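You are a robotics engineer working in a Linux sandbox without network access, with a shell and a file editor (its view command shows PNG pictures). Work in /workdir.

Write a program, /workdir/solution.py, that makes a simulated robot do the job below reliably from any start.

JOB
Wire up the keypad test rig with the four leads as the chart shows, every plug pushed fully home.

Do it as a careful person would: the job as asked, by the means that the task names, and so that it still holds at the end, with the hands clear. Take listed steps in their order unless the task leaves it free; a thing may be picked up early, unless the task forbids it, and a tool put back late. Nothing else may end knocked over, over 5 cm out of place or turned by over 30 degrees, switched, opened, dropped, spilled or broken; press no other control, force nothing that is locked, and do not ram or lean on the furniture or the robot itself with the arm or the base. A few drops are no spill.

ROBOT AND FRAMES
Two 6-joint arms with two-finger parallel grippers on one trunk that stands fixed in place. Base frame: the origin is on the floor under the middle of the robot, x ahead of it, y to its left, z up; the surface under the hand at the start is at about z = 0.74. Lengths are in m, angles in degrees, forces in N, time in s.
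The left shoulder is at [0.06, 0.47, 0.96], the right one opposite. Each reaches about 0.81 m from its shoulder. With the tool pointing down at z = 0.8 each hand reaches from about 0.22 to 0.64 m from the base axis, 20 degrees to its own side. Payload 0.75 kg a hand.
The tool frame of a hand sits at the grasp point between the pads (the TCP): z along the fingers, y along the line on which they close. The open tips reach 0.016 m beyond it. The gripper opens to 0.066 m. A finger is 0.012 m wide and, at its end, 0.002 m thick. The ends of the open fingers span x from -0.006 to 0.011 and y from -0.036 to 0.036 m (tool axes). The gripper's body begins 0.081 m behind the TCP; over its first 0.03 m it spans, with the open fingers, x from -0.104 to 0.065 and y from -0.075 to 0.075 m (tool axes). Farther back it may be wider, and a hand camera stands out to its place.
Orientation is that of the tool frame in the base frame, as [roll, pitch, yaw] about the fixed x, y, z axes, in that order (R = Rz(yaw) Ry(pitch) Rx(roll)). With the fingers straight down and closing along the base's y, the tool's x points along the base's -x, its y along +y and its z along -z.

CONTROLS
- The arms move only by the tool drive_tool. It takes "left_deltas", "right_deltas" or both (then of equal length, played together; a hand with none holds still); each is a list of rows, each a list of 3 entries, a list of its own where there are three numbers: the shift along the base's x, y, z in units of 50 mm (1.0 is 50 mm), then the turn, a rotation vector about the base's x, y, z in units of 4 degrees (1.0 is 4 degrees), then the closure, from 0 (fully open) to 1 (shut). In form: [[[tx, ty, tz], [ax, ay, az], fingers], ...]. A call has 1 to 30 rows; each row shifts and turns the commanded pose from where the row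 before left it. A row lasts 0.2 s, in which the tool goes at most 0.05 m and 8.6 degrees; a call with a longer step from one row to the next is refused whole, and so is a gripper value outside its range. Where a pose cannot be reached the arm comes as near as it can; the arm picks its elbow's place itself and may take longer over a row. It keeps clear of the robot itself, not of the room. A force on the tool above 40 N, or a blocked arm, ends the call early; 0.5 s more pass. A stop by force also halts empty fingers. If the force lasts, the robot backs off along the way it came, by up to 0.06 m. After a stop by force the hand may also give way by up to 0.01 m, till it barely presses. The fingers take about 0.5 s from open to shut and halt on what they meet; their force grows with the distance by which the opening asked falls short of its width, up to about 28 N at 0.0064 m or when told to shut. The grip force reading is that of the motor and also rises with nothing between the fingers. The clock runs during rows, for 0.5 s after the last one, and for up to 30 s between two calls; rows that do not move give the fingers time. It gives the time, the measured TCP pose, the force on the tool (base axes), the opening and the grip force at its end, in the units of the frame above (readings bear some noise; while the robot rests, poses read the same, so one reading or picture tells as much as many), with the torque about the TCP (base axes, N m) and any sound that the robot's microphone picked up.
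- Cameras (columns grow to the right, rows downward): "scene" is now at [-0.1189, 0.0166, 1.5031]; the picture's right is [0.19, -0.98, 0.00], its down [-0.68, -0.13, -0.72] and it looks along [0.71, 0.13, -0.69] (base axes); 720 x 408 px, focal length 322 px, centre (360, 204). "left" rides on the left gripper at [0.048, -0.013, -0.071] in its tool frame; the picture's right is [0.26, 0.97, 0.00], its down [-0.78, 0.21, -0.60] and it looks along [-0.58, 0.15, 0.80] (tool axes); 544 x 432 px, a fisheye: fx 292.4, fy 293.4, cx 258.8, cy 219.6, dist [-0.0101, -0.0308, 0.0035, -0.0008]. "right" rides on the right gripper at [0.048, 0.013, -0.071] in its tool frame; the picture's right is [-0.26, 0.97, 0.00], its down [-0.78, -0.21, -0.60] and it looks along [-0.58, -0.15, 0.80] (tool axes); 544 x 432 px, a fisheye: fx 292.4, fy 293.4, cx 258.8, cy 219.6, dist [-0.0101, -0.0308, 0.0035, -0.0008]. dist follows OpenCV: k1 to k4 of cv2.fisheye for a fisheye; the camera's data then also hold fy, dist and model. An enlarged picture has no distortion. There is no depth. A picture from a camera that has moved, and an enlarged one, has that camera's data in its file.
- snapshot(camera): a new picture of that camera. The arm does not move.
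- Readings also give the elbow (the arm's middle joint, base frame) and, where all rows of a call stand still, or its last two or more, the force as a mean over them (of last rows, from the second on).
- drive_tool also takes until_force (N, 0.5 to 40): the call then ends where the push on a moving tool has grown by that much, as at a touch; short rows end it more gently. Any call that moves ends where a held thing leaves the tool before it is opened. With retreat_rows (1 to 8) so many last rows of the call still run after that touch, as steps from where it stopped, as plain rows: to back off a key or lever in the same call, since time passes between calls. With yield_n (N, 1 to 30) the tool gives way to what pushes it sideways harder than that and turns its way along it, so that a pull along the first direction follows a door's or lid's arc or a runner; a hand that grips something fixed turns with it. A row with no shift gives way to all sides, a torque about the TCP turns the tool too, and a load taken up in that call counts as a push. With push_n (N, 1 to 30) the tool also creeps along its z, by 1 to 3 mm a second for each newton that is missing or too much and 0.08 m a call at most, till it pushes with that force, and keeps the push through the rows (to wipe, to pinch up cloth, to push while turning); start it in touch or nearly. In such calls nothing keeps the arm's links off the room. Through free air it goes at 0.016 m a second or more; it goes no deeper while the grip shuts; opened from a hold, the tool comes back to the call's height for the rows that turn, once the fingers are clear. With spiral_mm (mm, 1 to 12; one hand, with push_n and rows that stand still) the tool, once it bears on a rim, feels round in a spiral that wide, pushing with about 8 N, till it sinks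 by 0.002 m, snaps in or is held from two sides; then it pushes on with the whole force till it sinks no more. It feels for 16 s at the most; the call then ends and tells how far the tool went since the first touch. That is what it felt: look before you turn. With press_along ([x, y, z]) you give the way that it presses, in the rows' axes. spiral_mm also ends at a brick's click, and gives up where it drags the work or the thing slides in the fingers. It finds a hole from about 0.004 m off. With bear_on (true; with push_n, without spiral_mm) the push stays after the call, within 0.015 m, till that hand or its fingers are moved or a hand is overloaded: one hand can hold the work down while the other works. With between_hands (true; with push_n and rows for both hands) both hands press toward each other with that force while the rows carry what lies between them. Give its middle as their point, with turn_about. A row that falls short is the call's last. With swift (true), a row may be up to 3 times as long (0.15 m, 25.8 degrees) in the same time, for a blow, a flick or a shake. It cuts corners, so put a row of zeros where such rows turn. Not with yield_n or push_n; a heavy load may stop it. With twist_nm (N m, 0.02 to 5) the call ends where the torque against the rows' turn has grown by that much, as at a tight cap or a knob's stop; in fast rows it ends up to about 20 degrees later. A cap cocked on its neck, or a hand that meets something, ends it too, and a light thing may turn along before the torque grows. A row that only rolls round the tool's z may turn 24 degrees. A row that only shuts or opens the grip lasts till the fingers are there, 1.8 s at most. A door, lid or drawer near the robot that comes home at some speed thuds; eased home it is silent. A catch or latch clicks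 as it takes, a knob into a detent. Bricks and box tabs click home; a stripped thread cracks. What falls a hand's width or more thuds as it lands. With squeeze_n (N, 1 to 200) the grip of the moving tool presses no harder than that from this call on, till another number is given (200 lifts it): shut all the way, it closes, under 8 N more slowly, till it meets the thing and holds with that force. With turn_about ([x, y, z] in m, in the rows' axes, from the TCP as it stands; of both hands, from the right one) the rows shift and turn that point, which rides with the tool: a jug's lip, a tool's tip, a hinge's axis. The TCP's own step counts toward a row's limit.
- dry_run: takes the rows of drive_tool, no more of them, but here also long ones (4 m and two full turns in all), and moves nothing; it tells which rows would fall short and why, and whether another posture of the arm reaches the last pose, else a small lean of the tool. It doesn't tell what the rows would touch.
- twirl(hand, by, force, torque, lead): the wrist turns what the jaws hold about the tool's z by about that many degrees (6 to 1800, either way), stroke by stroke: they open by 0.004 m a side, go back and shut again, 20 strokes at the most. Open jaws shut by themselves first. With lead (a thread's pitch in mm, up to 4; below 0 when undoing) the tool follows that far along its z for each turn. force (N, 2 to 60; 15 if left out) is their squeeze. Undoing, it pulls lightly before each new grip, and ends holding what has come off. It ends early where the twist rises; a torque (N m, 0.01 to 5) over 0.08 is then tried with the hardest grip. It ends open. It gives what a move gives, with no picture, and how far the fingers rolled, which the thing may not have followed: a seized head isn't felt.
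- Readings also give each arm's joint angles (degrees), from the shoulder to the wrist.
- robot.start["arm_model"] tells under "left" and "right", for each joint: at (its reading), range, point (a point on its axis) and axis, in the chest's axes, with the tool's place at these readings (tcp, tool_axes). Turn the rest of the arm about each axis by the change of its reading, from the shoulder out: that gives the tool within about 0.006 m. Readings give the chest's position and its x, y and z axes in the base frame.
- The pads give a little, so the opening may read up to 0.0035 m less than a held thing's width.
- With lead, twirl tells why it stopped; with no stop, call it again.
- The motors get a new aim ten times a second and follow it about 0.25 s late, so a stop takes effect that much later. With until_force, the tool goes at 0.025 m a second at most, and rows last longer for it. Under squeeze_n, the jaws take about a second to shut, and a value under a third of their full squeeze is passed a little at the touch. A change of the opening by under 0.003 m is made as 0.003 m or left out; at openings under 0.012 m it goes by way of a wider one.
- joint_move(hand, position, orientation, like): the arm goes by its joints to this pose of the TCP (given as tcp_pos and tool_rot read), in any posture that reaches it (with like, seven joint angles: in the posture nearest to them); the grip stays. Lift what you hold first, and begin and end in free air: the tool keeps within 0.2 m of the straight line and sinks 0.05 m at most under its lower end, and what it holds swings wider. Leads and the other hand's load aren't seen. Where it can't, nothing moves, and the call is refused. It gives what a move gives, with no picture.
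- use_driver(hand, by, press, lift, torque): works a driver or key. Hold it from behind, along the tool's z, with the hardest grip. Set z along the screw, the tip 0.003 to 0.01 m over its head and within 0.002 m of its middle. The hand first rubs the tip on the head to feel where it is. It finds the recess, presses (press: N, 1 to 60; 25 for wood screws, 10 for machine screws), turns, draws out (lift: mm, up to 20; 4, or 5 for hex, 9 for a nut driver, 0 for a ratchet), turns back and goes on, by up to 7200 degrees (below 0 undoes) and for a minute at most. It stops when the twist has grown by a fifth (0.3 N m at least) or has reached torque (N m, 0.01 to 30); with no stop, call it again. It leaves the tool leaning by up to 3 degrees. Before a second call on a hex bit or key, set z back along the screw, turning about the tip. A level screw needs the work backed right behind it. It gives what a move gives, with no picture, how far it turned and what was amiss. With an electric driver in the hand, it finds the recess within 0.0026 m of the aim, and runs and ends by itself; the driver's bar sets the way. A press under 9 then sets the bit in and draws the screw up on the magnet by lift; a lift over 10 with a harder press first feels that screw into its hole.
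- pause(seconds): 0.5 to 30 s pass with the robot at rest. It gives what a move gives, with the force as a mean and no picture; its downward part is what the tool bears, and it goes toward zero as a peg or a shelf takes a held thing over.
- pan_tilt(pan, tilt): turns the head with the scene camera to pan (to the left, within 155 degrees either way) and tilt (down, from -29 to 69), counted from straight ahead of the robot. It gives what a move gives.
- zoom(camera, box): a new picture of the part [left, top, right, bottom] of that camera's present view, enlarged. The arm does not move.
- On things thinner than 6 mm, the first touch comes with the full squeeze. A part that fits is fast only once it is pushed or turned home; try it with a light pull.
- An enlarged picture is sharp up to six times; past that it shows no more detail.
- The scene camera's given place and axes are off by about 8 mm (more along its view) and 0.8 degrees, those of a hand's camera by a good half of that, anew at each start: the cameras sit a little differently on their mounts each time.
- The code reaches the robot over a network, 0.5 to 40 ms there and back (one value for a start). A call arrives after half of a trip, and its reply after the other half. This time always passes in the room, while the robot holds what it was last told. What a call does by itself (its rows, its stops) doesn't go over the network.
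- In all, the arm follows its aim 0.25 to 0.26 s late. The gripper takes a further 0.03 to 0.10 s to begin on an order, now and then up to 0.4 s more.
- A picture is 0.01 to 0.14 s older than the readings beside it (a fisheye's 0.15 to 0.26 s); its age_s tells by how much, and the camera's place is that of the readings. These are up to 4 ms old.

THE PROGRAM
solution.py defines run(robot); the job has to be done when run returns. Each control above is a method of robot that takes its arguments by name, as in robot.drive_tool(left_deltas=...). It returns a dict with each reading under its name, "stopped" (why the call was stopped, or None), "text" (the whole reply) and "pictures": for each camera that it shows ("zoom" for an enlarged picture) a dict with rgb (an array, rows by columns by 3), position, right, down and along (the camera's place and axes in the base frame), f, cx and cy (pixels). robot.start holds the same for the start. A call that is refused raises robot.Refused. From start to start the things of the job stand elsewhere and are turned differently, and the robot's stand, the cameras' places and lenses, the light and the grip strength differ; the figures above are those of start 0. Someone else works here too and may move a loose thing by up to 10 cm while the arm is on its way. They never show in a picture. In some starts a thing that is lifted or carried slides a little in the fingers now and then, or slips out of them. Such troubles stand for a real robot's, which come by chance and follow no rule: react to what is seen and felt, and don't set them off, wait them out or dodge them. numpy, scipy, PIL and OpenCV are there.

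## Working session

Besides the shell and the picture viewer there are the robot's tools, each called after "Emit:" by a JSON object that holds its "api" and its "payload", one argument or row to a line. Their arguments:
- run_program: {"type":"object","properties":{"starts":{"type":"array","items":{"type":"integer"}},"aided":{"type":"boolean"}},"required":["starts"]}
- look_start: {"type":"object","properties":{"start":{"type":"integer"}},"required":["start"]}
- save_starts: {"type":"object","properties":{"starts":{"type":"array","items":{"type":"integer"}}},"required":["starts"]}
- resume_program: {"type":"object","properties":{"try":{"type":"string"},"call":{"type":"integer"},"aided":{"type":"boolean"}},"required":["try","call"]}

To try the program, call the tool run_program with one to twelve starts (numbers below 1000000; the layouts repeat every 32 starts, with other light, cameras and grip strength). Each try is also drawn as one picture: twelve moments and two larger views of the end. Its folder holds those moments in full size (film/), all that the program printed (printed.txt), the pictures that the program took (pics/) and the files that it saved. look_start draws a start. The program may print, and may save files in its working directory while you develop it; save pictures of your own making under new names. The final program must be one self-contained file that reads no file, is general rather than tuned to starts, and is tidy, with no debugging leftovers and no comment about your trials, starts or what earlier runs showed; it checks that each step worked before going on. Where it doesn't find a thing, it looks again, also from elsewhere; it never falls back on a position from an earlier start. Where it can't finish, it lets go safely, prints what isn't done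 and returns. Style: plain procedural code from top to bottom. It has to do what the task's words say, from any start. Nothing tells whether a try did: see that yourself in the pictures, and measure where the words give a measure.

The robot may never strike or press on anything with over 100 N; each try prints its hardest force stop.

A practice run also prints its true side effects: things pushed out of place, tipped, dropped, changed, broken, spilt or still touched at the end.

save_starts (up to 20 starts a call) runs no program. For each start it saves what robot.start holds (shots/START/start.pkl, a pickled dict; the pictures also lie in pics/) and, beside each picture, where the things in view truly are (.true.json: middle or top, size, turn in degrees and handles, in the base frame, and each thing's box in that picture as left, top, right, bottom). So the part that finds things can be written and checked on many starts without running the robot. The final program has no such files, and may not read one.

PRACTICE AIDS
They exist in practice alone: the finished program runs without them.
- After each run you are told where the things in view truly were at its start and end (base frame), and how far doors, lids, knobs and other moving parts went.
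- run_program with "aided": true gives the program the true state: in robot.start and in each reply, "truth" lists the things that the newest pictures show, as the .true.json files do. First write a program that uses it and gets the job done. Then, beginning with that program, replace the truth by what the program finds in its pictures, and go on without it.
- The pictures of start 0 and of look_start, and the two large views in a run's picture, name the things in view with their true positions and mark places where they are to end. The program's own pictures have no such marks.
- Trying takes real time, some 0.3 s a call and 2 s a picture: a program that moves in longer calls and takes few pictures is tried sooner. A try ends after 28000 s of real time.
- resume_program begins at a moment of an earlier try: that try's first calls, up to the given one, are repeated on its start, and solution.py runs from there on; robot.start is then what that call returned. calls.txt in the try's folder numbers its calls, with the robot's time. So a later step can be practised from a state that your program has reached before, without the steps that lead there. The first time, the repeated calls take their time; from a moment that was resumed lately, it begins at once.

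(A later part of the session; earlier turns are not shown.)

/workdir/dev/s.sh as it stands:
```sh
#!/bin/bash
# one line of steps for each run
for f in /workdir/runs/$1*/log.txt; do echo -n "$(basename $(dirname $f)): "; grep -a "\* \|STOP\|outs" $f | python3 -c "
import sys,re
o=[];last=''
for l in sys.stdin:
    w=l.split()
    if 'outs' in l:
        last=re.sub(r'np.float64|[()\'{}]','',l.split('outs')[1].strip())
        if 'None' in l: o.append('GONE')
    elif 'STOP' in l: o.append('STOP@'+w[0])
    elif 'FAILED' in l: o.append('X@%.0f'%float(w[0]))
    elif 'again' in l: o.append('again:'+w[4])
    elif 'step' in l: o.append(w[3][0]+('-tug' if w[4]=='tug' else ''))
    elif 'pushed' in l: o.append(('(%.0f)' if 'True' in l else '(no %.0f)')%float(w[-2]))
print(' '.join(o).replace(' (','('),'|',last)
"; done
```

```bash
cd /workdir/dev; ./s.sh 061; grep -a "\* \|STOP\|options yellow" /workdir/runs/061_start67/log.txt | cut -c1-175 | head -90
```

```text
061_start64: y(8) y(8) b(10) b(10) r STOP@383.3 STOP@398.8(15) r(12) g(8) g(9) | C: 0.2, ROWS: 0.3, A: 0.3, COLS: 0.7, 5 V: 0.3, LAMP: 0.0, TRIG: -0.4, START: 0.1
061_start65: r(17) STOP@129.9 r(10) y(7) y(7) g(7) g(11) b(8) b(9) | 5 V: 0.1, LAMP: 0.5, C: 0.5, ROWS: 0.3, TRIG: -0.5, START: -0.2, A: 0.4, COLS: 0.4
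061_start66: y-tug r(12) r(11) y(7) y(8) g(8) g-tug g(9) b(8) b(8) | 5 V: 0.4, LAMP: -0.1, C: 0.2, ROWS: 0.0, TRIG: -0.5, START: -0.0, A: 0.4, COLS: 0.7
061_start67: y-tug g(10) g(11) r(14) r(13) y-tug y X@426 b(12) b-tug b(6) y X@631 y X@652 y-tug y X@752 y X@801 y-tug y X@900 y-tug y X@1008 y X@1030 y X@1071 y-tug y X@1174 y-tug y X@1257 y X@1298 y X@1333 y X@1369 y X@1405 y X@1441 y X@1477 y-tug y-tug X@1603 y STOP@1648.2 X@1648 y X@1696 y STOP@1739.9 X@1740 y X@1787 y X@1834 y-tug y X@1948 y X@1985 y X@2022 y-tug X@2075 y X@2124 y STOP@2169.9 X@2170 | TRIG: -0.5, START: -0.2, LAMP: -0.2, 5 V: -0.4, A: 0.1, COLS: 0.7
061_start68: r(11) r-tug r-tug r(10) g(8) g(7) b(7) b-tug b(8) y-tug y(7) y(7) | 5 V: -0.1, LAMP: -0.3, TRIG: -0.5, START: -0.1, A: 0.3, COLS: 0.1, C: 0.2, ROWS: -0.0
061_start69: y-tug y(8) y(7) r(13) r(13) g(7) g(11) b(8) b(7) | C: 0.2, ROWS: 0.0, 5 V: 0.2, LAMP: -0.2, TRIG: -0.4, START: -0.3, A: 0.2, COLS: 0.4
061_start70: r STOP@123.2(7) r(9) y(8) y X@304 y(7) g(9) g(11) b X@554 b(7) b(8) | 5 V: -0.1, LAMP: 0.0, C: 0.3, ROWS: 0.2, TRIG: -0.4, START: 0.0, A: 0.2, COLS: 0.4
061_start71: y-tug g(7) g(9) r(12) r(15) y(6) y(12) b(7) b(7) | TRIG: -0.5, START: -0.1, LAMP: -0.3, 5 V: -0.3, C: 0.5, ROWS: 0.3, A: 0.7, COLS: 0.3
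  49.0    options yellow [(array([-37.57, 219.01]), 83), (array([ -65.57, -280.91]), -90)] 6 [(-1.4, 'tug'), (19.6, 'connect'), (11.1, 'tug')]
  49.0  * step yellow tug -1.44 [-44.8  161.46] [-20.  22. -12.] 0.03 [-160.63  -61.2 ]
  89.2    options yellow [(array([-170.98,   47.82]), 80), (array([ -70.27, -288.49]), -111)] 6 [(7.4, 'connect'), (14.0, 'tug')]
  89.2  * step green connect 0.35 [-104.43  228.65] [ 0. 20.  0.] TRIG [-200.    319.11]
 154.6  * pushed TRIG True [18.7   0.93 -2.13] 9.93 1
 163.3    options yellow [(array([-175.94,   54.04]), 82), (array([ -70.36, -288.51]), -111)] 3 [(13.7, 'connect'), (6.9, 'tug'), (13.5, 'tug')]
 163.3  * step green connect -0.01 [-111.09 -154.39] [ 0. 26.  0.] START None
 219.6  * pushed START True [18.6   1.3  -1.52] 11.48 1
 229.3    options yellow [(array([-210.77,  101.6 ]), 120), (array([ -68.4 , -291.11]), -106)] 3 [(15.5, 'connect'), (13.3, 'tug'), (17.6, 'connect'), (13.1, 'tug')]
 229.3  * step red connect 2.76 [-80.63 298.45] [-8. 26. -8.] LAMP [-202.88  417.51]
 303.6  * pushed LAMP True [12.91  1.5  -0.71] 13.76 0
 313.5    options yellow [(array([-208.44,   96.38]), 120), (array([ -62.6 , -269.29]), -101)] 3 [(16.4, 'connect'), (8.7, 'tug'), (18.2, 'connect'), (13.1, 'tug')]
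 313.5  * step red connect 2.12 [-75.68  73.29] [15. 26.  8.] 5 V None
 366.1  * pushed 5 V True [13.32  1.09 -0.77] 12.65 0
 376.4    options yellow [(array([-195.07,   14.46]), 99), (array([ -63.34, -269.58]), -112)] 0 [(11.7, 'connect'), (7.0, 'tug')]
 376.4  * step yellow tug 6.99 [-163.25  -76.61] [-180.   22.    0.] 0.02 [-100.89   58.97]
 415.8    options yellow [(array([-217.44,  -17.5 ]), -140), (array([ -63.65, -271.16]), -113)] 0 [(2.5, 'connect'), (16.6, 'tug')]
 415.8  * step yellow connect 2.52 [-217.44  -17.5 ] [ 0. 20.  0.] C [-234.64  287.72]
 426.1  * FAILED
 436.7    options yellow [(array([-217.47,  -17.52]), -140), (array([ -63.65, -271.17]), -113)] 0 [(6.5, 'connect'), (8.7, 'tug'), (16.6, 'tug')]
 436.7  * step blue connect 3.97 [-214.69  306.63] [ 0. 20. 16.] A [-196.85  259.11]
 491.6  * pushed A True [14.69 -0.69  0.35] 11.59 1
 500.1    options yellow [(array([-217.41,  -17.48]), -140), (array([ -63.73, -271.18]), -113)] 0 [(6.5, 'connect'), (8.7, 'tug'), (16.6, 'tug')]
 500.1  * step blue tug 6.07 [-235.37  -70.95] [-40.  22. -12.] 0.03 [-118.65  -80.09]
 544.6    options yellow [(array([-212.33,  -68.85]), -123), (array([ -63.63, -271.15]), -113)] 0 [(1.9, 'connect')]
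 544.6  * step blue connect -0.01 [-181.05 -103.31] [ 0. 26.  0.] COLS None
 599.9  * pushed COLS True [15.4   1.28 -0.89] 5.99 1
 609.4    options yellow [(array([-210.15,  -67.39]), -120), (array([ -63.53, -271.14]), -112)] 0 [(1.7, 'connect'), (15.6, 'tug')]
 609.4  * step yellow connect 1.69 [-210.15  -67.39] [ 0. 20.  0.] C [-229.55  283.45]
 631.4  * FAILED
 641.0    options yellow [(array([-205.71,  -69.9 ]), -120), (array([ -63.66, -271.18]), -113)] 0 [(5.7, 'connect'), (8.7, 'tug'), (15.6, 'tug')]
 641.0  * step yellow connect 5.71 [-205.71  -69.9 ] [ 0. 20.  0.] C [-229.55  283.45]
 651.6  * FAILED
 661.0    options yellow [(array([-205.73,  -69.92]), -120), (array([ -63.63, -271.13]), -113)] 0 [(9.7, 'connect'), (8.7, 'tug')]
 675.4    options yellow [(array([-194.71,  -57.18]), -120), (array([ -52.23, -244.22]), -110)] 0 [(10.3, 'connect'), (8.6, 'tug')]
 680.5    options yellow [(array([-194.39,  -59.41]), -120)] 0 [(17.0, 'connect'), (8.6, 'tug')]
 680.5  * step yellow tug 11.62 [-163.96   -8.1 ] [ 0. 22.  0.] 0.02 [-139.13   21.04]
 738.7    options yellow [(array([-208.46,  -38.6 ]), -136), (array([ -63.48, -271.26]), -112)] 0 [(5.7, 'connect'), (10.8, 'tug')]
 738.7  * step yellow connect 8.67 [-208.46  -38.6 ] [ 0. 20.  0.] C [-233.67  286.65]
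 752.0  * FAILED
 762.5    options yellow [(array([-208.41,  -38.63]), -136), (array([ -63.51, -271.27]), -112)] 0 [(9.7, 'connect'), (10.8, 'tug')]
 776.8    options yellow [(array([-198.57,  -26.94]), -136), (array([ -53.11, -244.92]), -110)] 0 [(10.6, 'connect'), (10.7, 'tug')]
 781.9    options yellow [(array([-197.65,  -29.27]), -135)] 0 [(17.0, 'connect'), (10.7, 'tug')]
 781.9  * step yellow connect 13.59 [-198.57  -26.94] [ 0. 20.  0.] C [-233.79  346.77]
 801.4  * FAILED
 812.1    options yellow [(array([-213.5 ,  -38.01]), -140), (array([ -63.58, -271.25]), -112)] 0 [(13.7, 'connect'), (10.8, 'tug'), (18.6, 'tug')]
 826.3    options yellow [(array([-203.3 ,  -26.78]), -140), (array([ -52.79, -245.27]), -110)] 0 [(14.6, 'connect'), (10.7, 'tug')]
 831.5    options yellow [(array([-202.3 ,  -28.25]), -139)] 0 [(21.0, 'connect'), (10.7, 'tug')]
 831.5  * step yellow tug 13.68 [-141.89   21.16] [ 0. 22.  0.] 0.02 [-119.17   61.07]
 871.9    options yellow [(array([-207.49,  -14.75]), -140), (array([ -63.33, -271.35]), -112)] 0 [(13.6, 'connect'), (13.3, 'tug'), (21.1, 'tug')]
 886.1    options yellow [(array([-198.35,   -4.84]), -140), (array([ -52.93, -246.1 ]), -110)] 0 [(10.5, 'connect'), (13.2, 'tug')]
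 891.3    options yellow [(array([-197.56,   -5.74]), -140)] 0 [(17.0, 'connect'), (16.6, 'tug')]
 891.3  * step yellow connect 13.50 [-198.35   -4.84] [ 0. 20.  0.] C [-234.64  347.72]
 900.5  * FAILED
 911.0    options yellow [(array([-207.54,  -14.76]), -140), (array([ -63.34, -271.34]), -112)] 0 [(17.6, 'connect'), (13.3, 'tug'), (19.6, 'tug')]
 925.3    options yellow [(array([-198.63,   -4.34]), -140), (array([ -53.05, -244.62]), -110)] 0 [(14.5, 'connect'), (13.2, 'tug')]
 930.4    options yellow [(array([-197.67,   -5.8 ]), -140)] 0 [(21.0, 'connect'), (16.6, 'tug')]
 930.4  * step yellow tug 19.16 [-106.25   13.94] [-180.   22.    0.] 0.02 [-140.14  161.35]
 987.5    options yellow [(array([-231.31,  102.62]), -140), (array([ -31.9 , -183.95]), -100)] 0 [(3.9, 'connect'), (22.4, 'tug')]
 987.5  * step yellow connect 3.84 [-231.31  102.62] [ 0. 20.  0.] C [-234.64  347.72]
1008.1  * FAILED
1018.8    options yellow [(array([-230.89,  101.17]), -140), (array([ -31.69, -183.93]), -100)] 0 [(7.9, 'connect'), (14.9, 'tug')]
1018.8  * step yellow connect 7.86 [-230.89  101.17] [ 0. 20.  0.] C [-234.64  347.72]
1030.5  * FAILED
1040.9    options yellow [(array([-230.99,  101.1 ]), -140), (array([ -31.71, -184.  ]), -100)] 0 [(11.9, 'connect'), (14.9, 'tug')]
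1046.6    options yellow [(array([-223.19,  109.85]), -139)] 0 [(17.0, 'connect'), (15.1, 'tug')]
1055.1    options yellow [(array([-224.78,  107.72]), -140), (array([ -21.36, -167.28]), -97)] 0 [(12.0, 'connect'), (14.9, 'tug')]
1060.2    options yellow [(array([-223.25,  108.  ]), -140)] 0 [(17.0, 'connect'), (15.0, 'tug')]
1060.2  * step yellow connect 14.85 [-230.99  101.1 ] [ 0. 20.  0.] C [-234.64  347.72]
1071.2  * FAILED
1081.5    options yellow [(array([-230.91,  101.15]), -140), (array([ -31.72, -183.98]), -100)] 0 [(15.9, 'connect'), (14.9, 'tug')]
1087.3    options yellow [(array([-223.05,  109.56]), -138)] 0 [(21.0, 'connect'), (15.1, 'tug')]
1095.9    options yellow [(array([-224.79,  107.84]), -140), (array([ -20.58, -166.96]), -95)] 0 [(16.0, 'connect'), (14.9, 'tug')]
1101.0    options yellow [(array([-222.76,  108.3 ]), -140)] 0 [(21.0, 'connect'), (15.0, 'tug')]
1101.0  * step yellow tug 20.87 [-168.05  146.67] [ 0. 22.  0.] 0.02 [-119.33  241.18]
1145.8    options yellow [(array([-188.32,  207.22]), -140), (array([ -16.26, -108.3 ]), -70)] 0 [(15.3, 'connect'), (16.7, 'tug'), (23.6, 'tug')]
1151.5    options yellow [(array([-184.57,  222.33]), -143)] 0 [(16.1, 'connect'), (16.8, 'tug')]
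1165.0    options yellow [(array([-182.69,  218.88]), -140)] 0 [(18.4, 'connect'), (16.7, 'tug')]
1165.0  * step yellow connect 15.32 [-188.32  207.22] [ 0. 20.  0.] C [-234.64  347.72]
1174.0  * FAILED
1183.7    options yellow [(array([-188.27,  207.26]), -140), (array([ -16.23, -108.2 ]), -70)] 0 [(19.3, 'connect'), (16.7, 'tug'), (23.6, 'tug')]
1189.3    options yellow [(array([-184.39,  221.54]), -142)] 0 [(18.2, 'connect'), (16.8, 'tug')]
1203.0    options yellow [(array([-181.99,  218.49]), -140)] 0 [(22.6, 'connect'), (16.7, 'tug')]
1203.0  * step yellow tug 19.64 [-140.89  239.82] [ 0. 22.  0.] 0.02 [-119.28  281.15]
1246.5    options yellow [(array([-159.52,  226.06]), -157), (array([ -14.01, -108.15]), -70)] 0 [(5.2, 'connect'), (25.8, 'tug')]
1246.5  * step yellow connect 5.18 [-159.52  226.06] [ 0. 20.  0.] C [-142.08  233.34]
1257.3  * FAILED
1268.2    options yellow [(array([-159.57,  225.94]), -157), (array([ -13.98, -108.11]), -70)] 0 [(9.2, 'connect'), (18.6, 'tug'), (25.8, 'tug')]
1273.8    options yellow [(array([-153. ,  238.2]), -150)] 0 [(13.0, 'connect'), (19.1, 'tug')]
1282.4    options yellow [(array([-63.68, 245.47]), 30)] 0 [(11.4, 'connect')]
```

```bash
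cd /workdir; ls; ls dev; wc -l dev/p*.py; sed -n 1,200p runs/061_start67/log.txt
```

```text
dev
pics
runs
shots
solution.py
start0
__pycache__
a.py
ba0.py
build.py
dbg.py
devsol.py
ev.py
exp.py
kin.py
lib.py
names.py
old
old2
old3
old4
old5
old6
p1_vision.py
p2_rig.py
p2b_bench.py
p3_motion.py
p4_setup.py
p5_plan.py
p6_plug.py
p7_insert.py
p8_job.py
p9_run.py
q.pkl
q.py
q2.py
q3.pkl
q3.py
r1.py
reg0.py
reg1.py
s.sh
t.py
t2.py
t3.py
u.py
viz.py
watch.py
wig.py
x1.py
  221 dev/p1_vision.py
  180 dev/p2_rig.py
   78 dev/p2b_bench.py
  166 dev/p3_motion.py
  144 dev/p4_setup.py
  183 dev/p5_plan.py
   79 dev/p6_plug.py
  151 dev/p7_insert.py
  276 dev/p8_job.py
   17 dev/p9_run.py
 1495 total
   7.3  mount 0.99 [ 4.52 -0.17  8.65] [119. 113.  93.]
  10.8  rig 0.75 43 [470.08 175.86 785.  ] 214 {'red': ['LAMP', '5 V'], 'yellow': ['C', 'ROWS'], 'green': ['TRIG', 'START'], 'blue': ['A', 'COLS']}
  10.8  sockets [[-0.02  0.02  0.04  0.08  0.11  0.1   0.1   0.01 -0.06 -0.08]
 [ 0.06  0.05  0.08  0.05  0.01 -0.02 -0.02  0.06 -0.05 -0.08]]
  14.8 #001 reg C 0 64 [470.08 175.86 785.  ] mm [0. 0. 0.] deg [-4.7  3.   3.3]
  16.6 #002 reg C 0 52 [473.86 159.17 788.46] mm [-3.3  -2.95  3.43] deg [-5.3  2.1  4.2]
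  18.8 #003 reg A 0 32 [473.53 159.92 788.97] mm [-3.58 -2.44  3.46] deg [ 6.6 -1.9 -4.3]
  20.4 #004 reg A 0 22 [474.9  170.92 789.13] mm [-0.64 -3.27  4.71] deg [-6.5  0.4  2.3]
  22.9 #005 reg TRIG 0 61 [475.86 168.31 789.44] mm [-1.47 -3.74  3.96] deg [-0.2  1.7 -4.9]
  24.7 #006 reg TRIG 0 41 [469.94 155.97 787.52] mm [-4.53 -1.45  2.77] deg [-6.3  0.8  1.9]
  26.9 #007 reg ROWS 0 44 [472.05 158.23 789.37] mm [-4.05 -1.61  3.01] deg [ 1.7 -0.7 -4.7]
  28.5 #008 reg ROWS 0 45 [465.12 154.24 786.51] mm [-5.05  0.18  2.23] deg [-6.7  4.8  3.1]
  30.2 #009 reg COLS 0 66 [466.68 154.38 786.54] mm [-4.96 -0.77  2.48] deg [ 1.5  0.2 -6.1]
  31.9 #010 reg COLS 0 66 [464.8  154.   786.42] mm [-4.97 -0.04  2.48] deg [-5.8  5.6  3.5]
  33.7 #011 reg START 0 85 [465.9  154.34 787.2 ] mm [-5.04 -0.34  2.25] deg [-1.4  4.2 -2.4]
  35.4 #012 reg START 0 73 [464.96 154.1  786.75] mm [-5.09  0.07  2.23] deg [-4.2  4.8  1.4]
  37.1 #013 reg LAMP 0 58 [466.32 154.42 787.69] mm [-5.03 -0.11  2.31] deg [-5.   9.6  1.8]
  38.8 #014 reg LAMP 0 63 [465.43 153.88 787.53] mm [-5.01  0.29  2.33] deg [-6.5  8.6  3.2]
  40.9 #015 reg 5 V 0 47 [466.17 154.63 788.04] mm [-5.03  0.1   2.22] deg [-5.8 10.4  2.4]
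  42.7 #016 reg 5 V 0 39 [465.29 154.18 788.49] mm [-5.08  0.29  2.21] deg [-7.6 12.5  2.4]
  49.0 #017 survey call 47
  49.0    options red [(array([-81.93, 300.08]), 94), (array([-59.31, -91.25]), -80)] 0 [(3.1, 'connect'), (19.4, 'connect'), (11.6, 'tug')]
  49.0    options green [(array([-104.41,  228.57]), 90), (array([ -98.8 , -275.04]), -90)] 3 [(3.4, 'connect'), (8.7, 'connect')]
  49.0    options yellow [(array([-37.57, 219.01]), 83), (array([ -65.57, -280.91]), -90)] 6 [(-1.4, 'tug'), (19.6, 'connect'), (11.1, 'tug')]
  49.0    options blue [(array([-214.7 ,  306.62]), 90), (array([-212.99, -266.1 ]), -90)] 0 [(4.0, 'connect'), (9.4, 'connect')]
  49.0  * step yellow tug -1.44 [-44.8  161.46] [-20.  22. -12.] 0.03 [-160.63  -61.2 ]
  58.5 #018   cable 25
  59.9 #019   cable 25
  64.3    touch 15.10 [-49.05 163.27 -29.57] [-5.6  2.8  7.9]
  66.2    touch 0.10 [-48.95 163.17 -29.67] [-5.8  3.1  9.3]
  66.2 #020   cable 25
  66.2    aside -1.53 [ 65.77  22.34 -12.14] [-48.95 163.17 -29.67] [-5.8  3.1  9.3]
  69.3    touch 0.20 [-49.05 162.97 -31.37] [-7.5  3.7  6.3]
  70.1    preload [-48.85 162.87 -31.57] [-6.2  1.6 15.4]
  71.4    cable gap 0.0029 [-50.05 163.27 -32.87] [-8.5  3.9 15.3]
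  77.8    carried 0.0029
  79.7    touch 12.20 [-161.15  -57.53  -33.27] [-6.2 11.9 13.6]
  81.6    touch -0.10 [-161.15  -57.53  -33.17] [-3.7  9.2  8.3]
  89.2 #021 survey call 69
  89.2    options red [(array([-79.99, 298.46]), 91), (array([-58.63, -94.85]), -85)] 0 [(3.1, 'connect'), (11.1, 'connect'), (11.0, 'tug')]
  89.2    options green [(array([-104.43,  228.65]), 90), (array([ -98.85, -275.12]), -90)] 0 [(0.4, 'connect'), (5.7, 'connect')]
  89.2    options yellow [(array([-170.98,   47.82]), 80), (array([ -70.27, -288.49]), -111)] 6 [(7.4, 'connect'), (14.0, 'tug')]
  89.2    options blue [(array([-214.72,  306.66]), 90), (array([-212.99, -266.11]), -90)] 0 [(4.0, 'connect'), (9.4, 'connect')]
  89.2  * step green connect 0.35 [-104.43  228.65] [ 0. 20.  0.] TRIG [-200.    319.11]
  99.0 #022 plug green 0.94 1.00
  99.0    off [-1.02  0.59 -8.32] mm [-2.07 -3.79  1.07] deg
 100.5 #023 plug green 0.99 0.99
 100.5    off [-1.96  1.27  0.19] mm [-0.65  3.24 -0.65] deg
 101.8 #024 plug green 0.99 0.99
 101.8    off [ 0.34 -0.25  0.73] mm [-0.93 -0.11  0.09] deg
 107.6    touch 5.30 [-106.93  207.78  -32.87] [-1.2  0.5  8.9]
 109.6    touch -0.10 [-107.03  207.68  -32.77] [-0.1  0.5  8.6]
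 109.6    down [0.78 0.35 0.66] mm [-0.   -0.12  0.01] deg [-0.1  0.5  8.6]
 110.9    shut 0.0108 [ 0.7 -1.5  9. ]
 113.2 #025 plug green 1.00 1.00
 113.2    held [-1.29  0.09  1.22] mm [ 0.02 -6.43 -0.15] deg
 117.9    pull 125.66 [-27.47  58.23   4.8 ] [90.6  20.81 -3.24] [ 5.5 -4.7 -4.6]
 121.6    pull 64.56 [-15.67  32.23   1.6 ] [90.47 20.7  -3.33] [ 5.8 -4.  -4.1]
 123.8    pull 35.87 [-9.87 20.03  0.7 ] [90.48 20.6  -3.34] [ 5.4 -4.2 -3.5]
 125.3    pull 22.34 [-4.47  9.33 -0.1 ] [90.58 20.61 -3.34] [ 6.9 -3.5 -3.7]
 132.2    at [-47.46  -0.84   0.23]
 133.5    at [-36.82  -0.21   0.41]
 133.5 #026 plug green 1.00 1.00
 133.5    held [-1.08  0.05  2.05] mm [  0.05 -11.19  -0.36] deg
 133.5    socket 0.86 [-0.34 -0.69]
 133.5    miss [-36.36   0.08   2.97] [-50.3  172.11   1.78] mm [-0.21 -5.08  0.19] deg TRUE None
 135.0    at [-30.7    0.38  -0.5 ]
 136.1    at [-26.12  -1.08   0.15]
 137.3    at [-20.92   0.23   0.16]
 137.3 #027 plug green 1.00 1.00
 137.3    held [-1.05  0.06  2.03] mm [  0.05 -11.23  -0.37] deg
 137.3    socket 0.86 [2.37 1.66]
 137.3    miss [-21.39  -2.19  -1.22] [-35.39 169.83  -1.14] mm [-0.09  0.09  0.24] deg TRUE None
 138.5    at [-15.25  -0.53   0.19]
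 139.7    at [-11.95  -0.23   0.29]
 140.8    at [-8.57 -0.19 -0.87]
 140.8 #028 plug green 1.00 1.00
 140.8    held [-0.94  0.12  1.99] mm [  0.04 -11.29  -0.31] deg
 140.8    socket 0.88 [0.01 0.31]
 140.8    miss [-8.6  -0.15 -1.14] [-22.6  171.86  -1.1 ] mm [-0.09 -0.06  0.29] deg TRUE None
 140.8    lined call 100
 141.7    push [-7.8  -0.5  -0.54] 0.00 [-7.8  1.6  1.3] [ 0.49 14.77 -0.07] []
 142.4    push [-5.22  0.45  0.41] 1.15 [-7.8  2.2  0.9] [ 0.6  14.68 -0.07] []
 143.1    push [-1.9  -0.05  1.16] 1.10 [-7.6  1.6  1.9] [ 0.59 14.78 -0.06] []
 143.9    push [-0.32 -0.05 -0.29] 0.54 [-8.2  1.8  1.9] [ 0.6  14.68 -0.07] []
 144.6    push [ 1.8  -0.29  0.76] 1.16 [-7.8  1.8  1. ] [ 0.57 14.78 -0.16] []
 145.3    push [ 3.82 -0.67  1.71] 1.41 [-6.2  1.7  4. ] [ 0.51 14.87  0.03] []
 146.1    push [4.7  0.05 0.05] 1.74 [-10.8   2.7   2.2] [ 0.47 14.76  0.22] []
 146.8    push [ 5.55  0.21 -0.65] 2.83 [-5.9  0.1  2.8] [ 0.58 14.57  0.22] []
 147.6    push [ 6.35  0.83 -1.16] 3.93 [-10.7   2.6   1.2] [ 0.34 14.56  0.02] []
 149.9    push [12.03  1.01 -0.65] 5.93 [ 2.7 -3.  -3. ] [ 1.46 14.94 -0.14] []
 152.2    push [14.81  1.15 -2.74] 7.93 [-6.6 -0.3  4.3] [ 1.2  14.41  0.23] []
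 154.6    push [18.7   0.93 -2.13] 9.93 [-5.7 -1.2  1.6] [ 0.97 14.8   0.23] ['heard: snap']
 154.6  * pushed TRIG True [18.7   0.93 -2.13] 9.93 1
 163.3  outs {'TRIG': np.float64(-0.6)}
 163.3 #029 survey call 119
 163.3    options red [(array([-80.1 , 298.36]), 92), (array([-58.61, -94.81]), -85)] 3 [(5.8, 'connect'), (13.2, 'connect'), (10.7, 'tug')]
 163.3    options green [(array([-111.09, -154.39]), -80)] 0 [(0.0, 'connect')]
 163.3    options yellow [(array([-175.94,   54.04]), 82), (array([ -70.36, -288.51]), -111)] 3 [(13.7, 'connect'), (6.9, 'tug'), (13.5, 'tug')]
 163.3    options blue [(array([-214.71,  306.66]), 90), (array([-213. , -266.1]), -90)] 0 [(4.0, 'connect'), (9.4, 'connect')]
 163.3  * step green connect -0.01 [-111.09 -154.39] [ 0. 26.  0.] START None
 173.1 #030 plug green 0.00 0.98
 173.1    off [-8.46 10.8   0.8 ] mm [-0.4   2.25  1.89] deg
 174.6 #031 plug green 0.99 0.99
 174.6    off [ 4.47  1.28 -3.26] mm [ 0.54 -1.55 -0.59] deg
 175.8 #032 plug green 1.00 1.00
 175.8    off [ 0.13 -0.39  0.5 ] mm [0.14 0.15 0.3 ] deg
 181.9    touch 2.10 [-104.34 -128.21  -25.71] [-6.3  6.8  5.9]
 183.9    touch 0.00 [-104.24 -128.51  -25.71] [-3.3  4.1  8.2]
 183.9    down [0.22 0.01 1.65] mm [-0.45  0.07  0.12] deg [-3.3  4.1  8.2]
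 185.2    shut 0.0106 [-4.7  4.9  6.8]
 187.3 #033 plug green 1.00 1.00
 187.3    held [-0.25  0.23 -1.79] mm [0.   0.95 0.11] deg
 193.9    at [-47.95  -4.     8.03]
 195.5    at [-38.09  -0.93  -0.36]
 195.5 #034 plug green 1.00 1.00
 195.5    held [-0.04  0.04 -2.14] mm [-0.01  0.07 -0.73] deg
 195.5    socket 0.88 [-0.11 -1.59]
 195.5    miss [-37.39  -1.16   0.94] [-51.39 -26.91   0.66] mm [-0.57 -1.07 -0.59] deg TRUE None
 196.9    at [-29.87   1.07   0.21]
 198.1    at [-26.36  -1.    -0.08]
 199.2    at [-19.26  -0.06  -0.28]
 199.2 #035 plug green 1.00 1.00
 199.2    held [ 0.17  0.07 -2.26] mm [-0.01 -0.16 -0.78] deg
 199.2    socket 0.89 [0.07 1.59]
 199.2    miss [-19.61  -0.17  -1.7 ] [-33.61 -26.06  -1.74] mm [-0.01 -0.12 -0.04] deg TRUE None
 200.5    at [-16.04   0.05  -1.45]
 201.6    at [-12.14  -0.52  -0.26]
 202.7    at [-9.74  0.03  0.04]
 202.7 #036 plug green 1.00 1.00
 202.7    held [ 0.13  0.04 -2.22] mm [-0.01 -0.03 -0.77] deg
 202.7    socket 0.88 [-0.06  0.38]
 202.7    miss [-9.93  0.04 -0.27] [-23.93 -25.85  -0.26] mm [-0.01  0.11 -0.02] deg TRUE None
 202.7    lined call 146
 203.6    push [-7.93 -0.62  0.13] 0.00 [-8.   8.2  2.2] [ 0.65 25.85 -0.01] []
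 204.3    push [-6.73  0.53  0.13] 0.27 [-5.7  6.3  1.6] [ 0.7  25.85  0.08] []
 205.1    push [-4.53  1.04  0.93] 0.97 [-6.8  6.6  2.4] [ 0.75 25.86 -0.01] []
 205.8    push [-1.83  0.29  1.43] 1.13 [-7.   7.4  2.9] [ 0.71 25.86 -0.1 ] []
 206.5    push [ 0.87 -0.16  0.53] 1.03 [-6.4  6.9  2.8] [ 0.75 25.86 -0.01] []
 207.3    push [4.07 0.14 0.43] 0.92 [-8.5  8.   2.1] [ 0.75 25.86 -0.01] []
 208.0    push [4.85 0.13 0.27] 0.55 [-8.3  7.1  1.6] [ 0.71 25.75  0.08] []
 208.7    push [5.85 0.39 0.27] 1.46 [-7.4  6.8  3.9] [ 0.8  25.76  0.08] []
 209.5    push [6.05 0.41 0.28] 2.26 [-10.1   7.4   2.4] [ 0.86 25.77 -0.01] []
 210.2    push [7.17 0.58 0.13] 3.48 [-8.5  5.   3.9] [ 0.74 25.85  0.17] []
 212.6    push [12.22  0.17 -0.73] 5.48 [-1.4 -5.2  2.9] [ 1.22 26.1   0.18] []
 214.9    push [13.77  0.84 -2.48] 7.48 [-7.1 -2.7  7. ] [ 1.63 25.51  0.7 ] []
 217.2    push [14.57  0.78 -2.79] 9.48 [-8.8 -3.6  6.9] [ 1.39 25.49  0.61] []
 219.6    push [18.6   1.3  -1.52] 11.48 [-6.8 -3.8  2.1] [ 1.64 25.62  0.52] ['heard: snap']
 219.6  * pushed START True [18.6   1.3  -1.52] 11.48 1
 229.3  outs {'TRIG': np.float64(-0.6), 'START': np.float64(-0.3)}
 229.3 #037 survey call 167
 229.3    options red [(array([-80.63, 298.45]), 91), (array([-59.28, -94.57]), -85)] 0 [(2.8, 'connect'), (10.9, 'tug')]
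 229.3    options yellow [(array([-210.77,  101.6 ]), 120), (array([ -68.4 , -291.11]), -106)] 3 [(15.5, 'connect'), (13.3, 'tug'), (17.6, 'connect'), (13.1, 'tug')]
 229.3    options blue [(array([-214.69,  306.65]), 90), (array([-213.  , -266.11]), -90)] 0 [(4.0, 'connect'), (9.4, 'connect')]
 229.3  * step red connect 2.76 [-80.63 298.45] [-8. 26. -8.] LAMP [-202.88  417.51]
 239.2 #038 plug red 0.00 1.00
 239.2    off [-15.02   7.46 -10.46] mm [-3.29 -1.01  1.43] deg
 240.7 #039 plug red 1.00 1.00
 240.7    off [ 1.31  1.58 -1.39] mm [ 0.25  2.39 -0.1 ] deg
 241.9 #040 plug red 1.00 1.00
 241.9    off [ 0.6  -0.16  0.72] mm [ 0.04  0.73 -0.21] deg
 247.8    touch 3.60 [-92.66 266.09 -32.54] [-1.   1.   2.1]
 249.8    touch 0.10 [-92.56 266.09 -32.64] [-1.2  1.3  7.5]
 249.8    down [1.07 0.63 3.94] mm [-0.1  -0.63 -0.27] deg [-1.2  1.3  7.5]
 251.2    shut 0.0106 [-3.5  1.8  5.3]
 253.5 #041 plug red 1.00 1.00
 253.5    held [ 0.36  0.04 -3.39] mm [ 0.01 -1.66 -0.63] deg
 258.2    pull 170.73 [-57.72 119.42   8.88] [ 84.96  24.26 -10.83] [ 6.4 -3.4 -4.8]
 262.7    pull 132.93 [-44.62  89.92   6.08] [ 84.98  24.16 -10.84] [ 6.4 -3.6 -4.6]
 267.2    pull 100.57 [-24.02  48.92   2.48] [ 85.07  24.07 -10.94] [ 7.1 -2.9 -4.1]
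 270.4    pull 54.55 [-6.82 11.82  0.08] [ 84.85  23.97 -11.04] [ 7.2 -0.9 -4.5]
 279.1    at [-49.24  -1.93   0.03]
 280.4    at [-37.39  -2.22  -0.27]
 280.4 #042 plug red 1.00 1.00
 280.4    held [ 0.03  0.16 -3.08] mm [-0.01 -1.52 -0.01] deg
 280.4    socket 0.84 [-0.48  0.23]
 280.4    miss [-37.85  -1.53  -0.16] [-47.84 -79.63  -0.1 ] mm [-0.18  0.01  0.62] deg TRUE None
 281.9    at [-31.1    1.13  -0.68]
 283.2    at [-25.21   0.08   0.2 ]
 284.3    at [-20.04  -0.06   0.15]
 284.3 #043 plug red 1.00 1.00
 284.3    held [-0.05  0.13 -3.02] mm [-0.01 -1.41 -0.01] deg
 284.3    socket 0.85 [0.3  0.52]
 284.3    miss [-20.29  -0.4   -0.25] [-30.29 -78.35  -0.18] mm [-0.08  0.1  -0.24] deg TRUE None
 285.6    at [-15.99  -1.15   0.05]
 286.7    at [-12.19  -0.05   0.15]
 287.9    at [-9.49 -0.45  0.15]
 287.9 #044 plug red 1.00 1.00
 287.9    held [-0.38  0.06 -2.87] mm [-0.01 -0.81  0.04] deg
 287.9    socket 0.81 [0.28 0.29]
 287.9    miss [-9.91 -0.8  -0.04] [-19.91 -78.74   0.14] mm [-0.17  0.7  -0.24] deg TRUE None
 287.9    lined call 198
 288.7    push [-6.91 -0.95 -0.24] 0.00 [-7.8  8.3  2.1] [-0.38 24.48 -0.16] []
 289.5    push [-4.31  0.1  -0.24] -0.21 [-7.1  9.4  2.6] [-0.28 24.49 -0.16] []
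 290.2    push [-2.71  0.    0.46] -0.25 [-8.2  9.1  1.8] [-0.28 24.49 -0.16] []
 290.9    push [-0.51  1.39 -0.24] 0.13 [-8.8  9.1  3.5] [-0.33 24.48 -0.07] []
 291.7    push [1.39 0.39 0.86] 0.26 [-7.3  8.4  2.1] [-0.33 24.48 -0.07] []
 292.4    push [3.44 0.05 0.05] 0.51 [-9.4 10.2  3. ] [-0.28 24.28  0.01] []
 293.2    push [ 4.31  0.2  -0.  ] 0.70 [-10.3  10.9   4.1] [-0.37 24.17  0.01] []
 293.9    push [4.88 0.34 0.24] 1.39 [-12.   11.1   3.9] [-0.52 24.05  0.09] []
```

```bash
cd /workdir; grep -n -E "\* |FAILED|plug yellow|off |shut|held|STOP|options yellow" runs/061_start67/log.txt | awk '$2+0>360 || $1~/:3[6-9][0-9]/' | sed -n 1,120p | cut -c1-170
```

```text
275: 366.1  * pushed 5 V True [13.32  1.09 -0.77] 12.65 0
278: 376.4    options yellow [(array([-195.07,   14.46]), 99), (array([ -63.34, -269.58]), -112)] 0 [(11.7, 'connect'), (7.0, 'tug')]
280: 376.4  * step yellow tug 6.99 [-163.25  -76.61] [-180.   22.    0.] 0.02 [-100.89   58.97]
296: 415.8    options yellow [(array([-217.44,  -17.5 ]), -140), (array([ -63.65, -271.16]), -113)] 0 [(2.5, 'connect'), (16.6, 'tug')]
298: 415.8  * step yellow connect 2.52 [-217.44  -17.5 ] [ 0. 20.  0.] C [-234.64  287.72]
299: 426.1 #058 plug yellow 0.30 0.40
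300: 426.1    off [ -3.    -4.11 -14.93] mm [-2.28 -1.22  0.22] deg
301: 426.1  * FAILED
304: 436.7    options yellow [(array([-217.47,  -17.52]), -140), (array([ -63.65, -271.17]), -113)] 0 [(6.5, 'connect'), (8.7, 'tug'), (16.6, 'tug')]
306: 436.7  * step blue connect 3.97 [-214.69  306.63] [ 0. 20. 16.] A [-196.85  259.11]
308: 445.8    off [ -6.69   1.51 -10.14] mm [-1.39  2.34  0.38] deg
310: 447.3    off [-0.7   1.65 -0.33] mm [ 1.44 -1.64 -0.36] deg
312: 448.6    off [-0.2   0.14 -0.44] mm [-0.02 -0.77 -0.35] deg
315: 455.9    shut 0.0149 [-2.  -1.2  4.3]
317: 458.2    held [-0.58 -0.01 -0.66] mm [-2.08 -5.24  0.16] deg
322: 468.5    held [-0.39  0.07 -0.91] mm [-2.41 -6.19  0.21] deg
329: 472.4    held [-0.55 -0.01 -0.51] mm [-0.68 -9.12 -0.1 ] deg
336: 476.0    held [-0.58 -0.01 -0.51] mm [-0.4  -8.95 -0.08] deg
352: 491.6  * pushed A True [14.69 -0.69  0.35] 11.59 1
355: 500.1    options yellow [(array([-217.41,  -17.48]), -140), (array([ -63.73, -271.18]), -113)] 0 [(6.5, 'connect'), (8.7, 'tug'), (16.6, 'tug')]
357: 500.1  * step blue tug 6.07 [-235.37  -70.95] [-40.  22. -12.] 0.03 [-118.65  -80.09]
372: 544.6    options yellow [(array([-212.33,  -68.85]), -123), (array([ -63.63, -271.15]), -113)] 0 [(1.9, 'connect')]
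374: 544.6  * step blue connect -0.01 [-181.05 -103.31] [ 0. 26.  0.] COLS None
376: 556.2    off [-6.22 -2.68 -8.13] mm [-4.13 -0.03  2.24] deg
378: 557.7    off [0.17 2.29 0.39] mm [0.95 1.87 0.04] deg
380: 559.0    off [0.7  0.23 1.13] mm [0.46 0.02 0.02] deg
384: 568.2    shut 0.0149 [-5.5  7.8  9.6]
386: 570.5    held [-0.06  0.6  -0.31] mm [0.08 0.19 1.12] deg
390: 581.5    held [ 0.1   0.09 -1.36] mm [ 0.13 -0.79 -0.08] deg
397: 585.4    held [-0.06  0.06 -1.34] mm [ 0.28 -0.37  0.04] deg
404: 589.0    held [-0.1   0.07 -1.29] mm [ 0.09 -0.37  0.11] deg
420: 599.9  * pushed COLS True [15.4   1.28 -0.89] 5.99 1
423: 609.4    options yellow [(array([-210.15,  -67.39]), -120), (array([ -63.53, -271.14]), -112)] 0 [(1.7, 'connect'), (15.6, 'tug')]
424: 609.4  * step yellow connect 1.69 [-210.15  -67.39] [ 0. 20.  0.] C [-229.55  283.45]
425: 618.7 #080 plug yellow 0.18 0.62
426: 618.7    off [  1.49   3.2  -15.59] mm [-5.56 -2.16  5.25] deg
427: 620.4 #081 plug yellow 0.55 0.58
428: 620.4    off [-0.61  2.36 -1.74] mm [-2.21  0.84 -0.66] deg
429: 621.8 #082 plug yellow 0.50 0.56
430: 621.8    off [ 4.99 -0.01  5.59] mm [ 7.11 -1.52 -4.6 ] deg
434: 631.4    shut 0.0120 [-0.1  0.1  2.9]
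435: 631.4  * FAILED
438: 641.0    options yellow [(array([-205.71,  -69.9 ]), -120), (array([ -63.66, -271.18]), -113)] 0 [(5.7, 'connect'), (8.7, 'tug'), (15.6, 'tug')]
439: 641.0  * step yellow connect 5.71 [-205.71  -69.9 ] [ 0. 20.  0.] C [-229.55  283.45]
440: 650.1 #084 plug yellow 0.19 0.50
441: 650.1    off [-8.67  1.89 -0.99] mm [-1.37 -1.96  0.17] deg
442: 651.6 #085 plug yellow 0.50 0.72
443: 651.6    off [ 13.42   2.63 -15.22] mm [ 1.65 -2.25  1.43] deg
444: 651.6  * FAILED
447: 661.0    options yellow [(array([-205.73,  -69.92]), -120), (array([ -63.63, -271.13]), -113)] 0 [(9.7, 'connect'), (8.7, 'tug')]
450: 675.4    options yellow [(array([-194.71,  -57.18]), -120), (array([ -52.23, -244.22]), -110)] 0 [(10.3, 'connect'), (8.6, 'tug')]
452: 680.5    options yellow [(array([-194.39,  -59.41]), -120)] 0 [(17.0, 'connect'), (8.6, 'tug')]
453: 680.5  * step yellow tug 11.62 [-163.96   -8.1 ] [ 0. 22.  0.] 0.02 [-139.13   21.04]
478: 738.7    options yellow [(array([-208.46,  -38.6 ]), -136), (array([ -63.48, -271.26]), -112)] 0 [(5.7, 'connect'), (10.8, 'tug')]
479: 738.7  * step yellow connect 8.67 [-208.46  -38.6 ] [ 0. 20.  0.] C [-233.67  286.65]
480: 748.5 #096 plug yellow 0.62 0.62
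481: 748.5    off [ 11.62  -2.42 -28.48] mm [0.54 0.89 3.86] deg
482: 750.3 #097 plug yellow 0.00 0.55
483: 750.3    off [ 0.38  8.36 10.4 ] mm [-3.99 -5.54 -3.2 ] deg
484: 752.0 #098 plug yellow 0.61 0.63
485: 752.0    off [-8.13 -4.37  8.51] mm [ 5.52 -2.59 -0.48] deg
486: 752.0  * FAILED
489: 762.5    options yellow [(array([-208.41,  -38.63]), -136), (array([ -63.51, -271.27]), -112)] 0 [(9.7, 'connect'), (10.8, 'tug')]
492: 776.8    options yellow [(array([-198.57,  -26.94]), -136), (array([ -53.11, -244.92]), -110)] 0 [(10.6, 'connect'), (10.7, 'tug')]
494: 781.9    options yellow [(array([-197.65,  -29.27]), -135)] 0 [(17.0, 'connect'), (10.7, 'tug')]
495: 781.9  * step yellow connect 13.59 [-198.57  -26.94] [ 0. 20.  0.] C [-233.79  346.77]
496: 790.8 #103 plug yellow 0.00 0.51
497: 790.8    off [ 5.29  0.87 -3.02] mm [-2.31 -2.29  1.8 ] deg
498: 792.3 #104 plug yellow 0.52 0.52
499: 792.3    off [ 8.29  1.61 -8.  ] mm [-0.29  1.36  1.83] deg
500: 793.9 #105 plug yellow 0.63 0.60
501: 793.9    off [ 3.52  1.89 -0.65] mm [ 3.85 -3.49 -2.12] deg
504: 801.4    shut 0.0120 [-8.4  9.9 13.8]
505: 801.4  * FAILED
508: 812.1    options yellow [(array([-213.5 ,  -38.01]), -140), (array([ -63.58, -271.25]), -112)] 0 [(13.7, 'connect'), (10.8, 'tug'), (18.6, 'tug')]
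511: 826.3    options yellow [(array([-203.3 ,  -26.78]), -140), (array([ -52.79, -245.27]), -110)] 0 [(14.6, 'connect'), (10.7, 'tug')]
513: 831.5    options yellow [(array([-202.3 ,  -28.25]), -139)] 0 [(21.0, 'connect'), (10.7, 'tug')]
514: 831.5  * step yellow tug 13.68 [-141.89   21.16] [ 0. 22.  0.] 0.02 [-119.17   61.07]
529: 871.9    options yellow [(array([-207.49,  -14.75]), -140), (array([ -63.33, -271.35]), -112)] 0 [(13.6, 'connect'), (13.3, 'tug'), (21.1, 'tug')]
532: 886.1    options yellow [(array([-198.35,   -4.84]), -140), (array([ -52.93, -246.1 ]), -110)] 0 [(10.5, 'connect'), (13.2, 'tug')]
534: 891.3    options yellow [(array([-197.56,   -5.74]), -140)] 0 [(17.0, 'connect'), (16.6, 'tug')]
535: 891.3  * step yellow connect 13.50 [-198.35   -4.84] [ 0. 20.  0.] C [-234.64  347.72]
536: 900.5 #117 plug yellow 0.13 0.00
537: 900.5    off [0.24 2.88 0.97] mm [0.3  0.52 4.34] deg
538: 900.5  * FAILED
541: 911.0    options yellow [(array([-207.54,  -14.76]), -140), (array([ -63.34, -271.34]), -112)] 0 [(17.6, 'connect'), (13.3, 'tug'), (19.6, 'tug')]
544: 925.3    options yellow [(array([-198.63,   -4.34]), -140), (array([ -53.05, -244.62]), -110)] 0 [(14.5, 'connect'), (13.2, 'tug')]
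546: 930.4    options yellow [(array([-197.67,   -5.8 ]), -140)] 0 [(21.0, 'connect'), (16.6, 'tug')]
547: 930.4  * step yellow tug 19.16 [-106.25   13.94] [-180.   22.    0.] 0.02 [-140.14  161.35]
572: 987.5    options yellow [(array([-231.31,  102.62]), -140), (array([ -31.9 , -183.95]), -100)] 0 [(3.9, 'connect'), (22.4, 'tug')]
573: 987.5  * step yellow connect 3.84 [-231.31  102.62] [ 0. 20.  0.] C [-234.64  347.72]
574: 997.3 #128 plug yellow 0.21 0.69
575: 997.3    off [-11.41  -2.92  -2.92] mm [-8.89  1.65  4.47] deg
576: 999.0 #129 plug yellow 0.45 0.45
577: 999.0    off [ 3.22  2.69 -2.44] mm [ 1.44 -2.36 -0.3 ] deg
```

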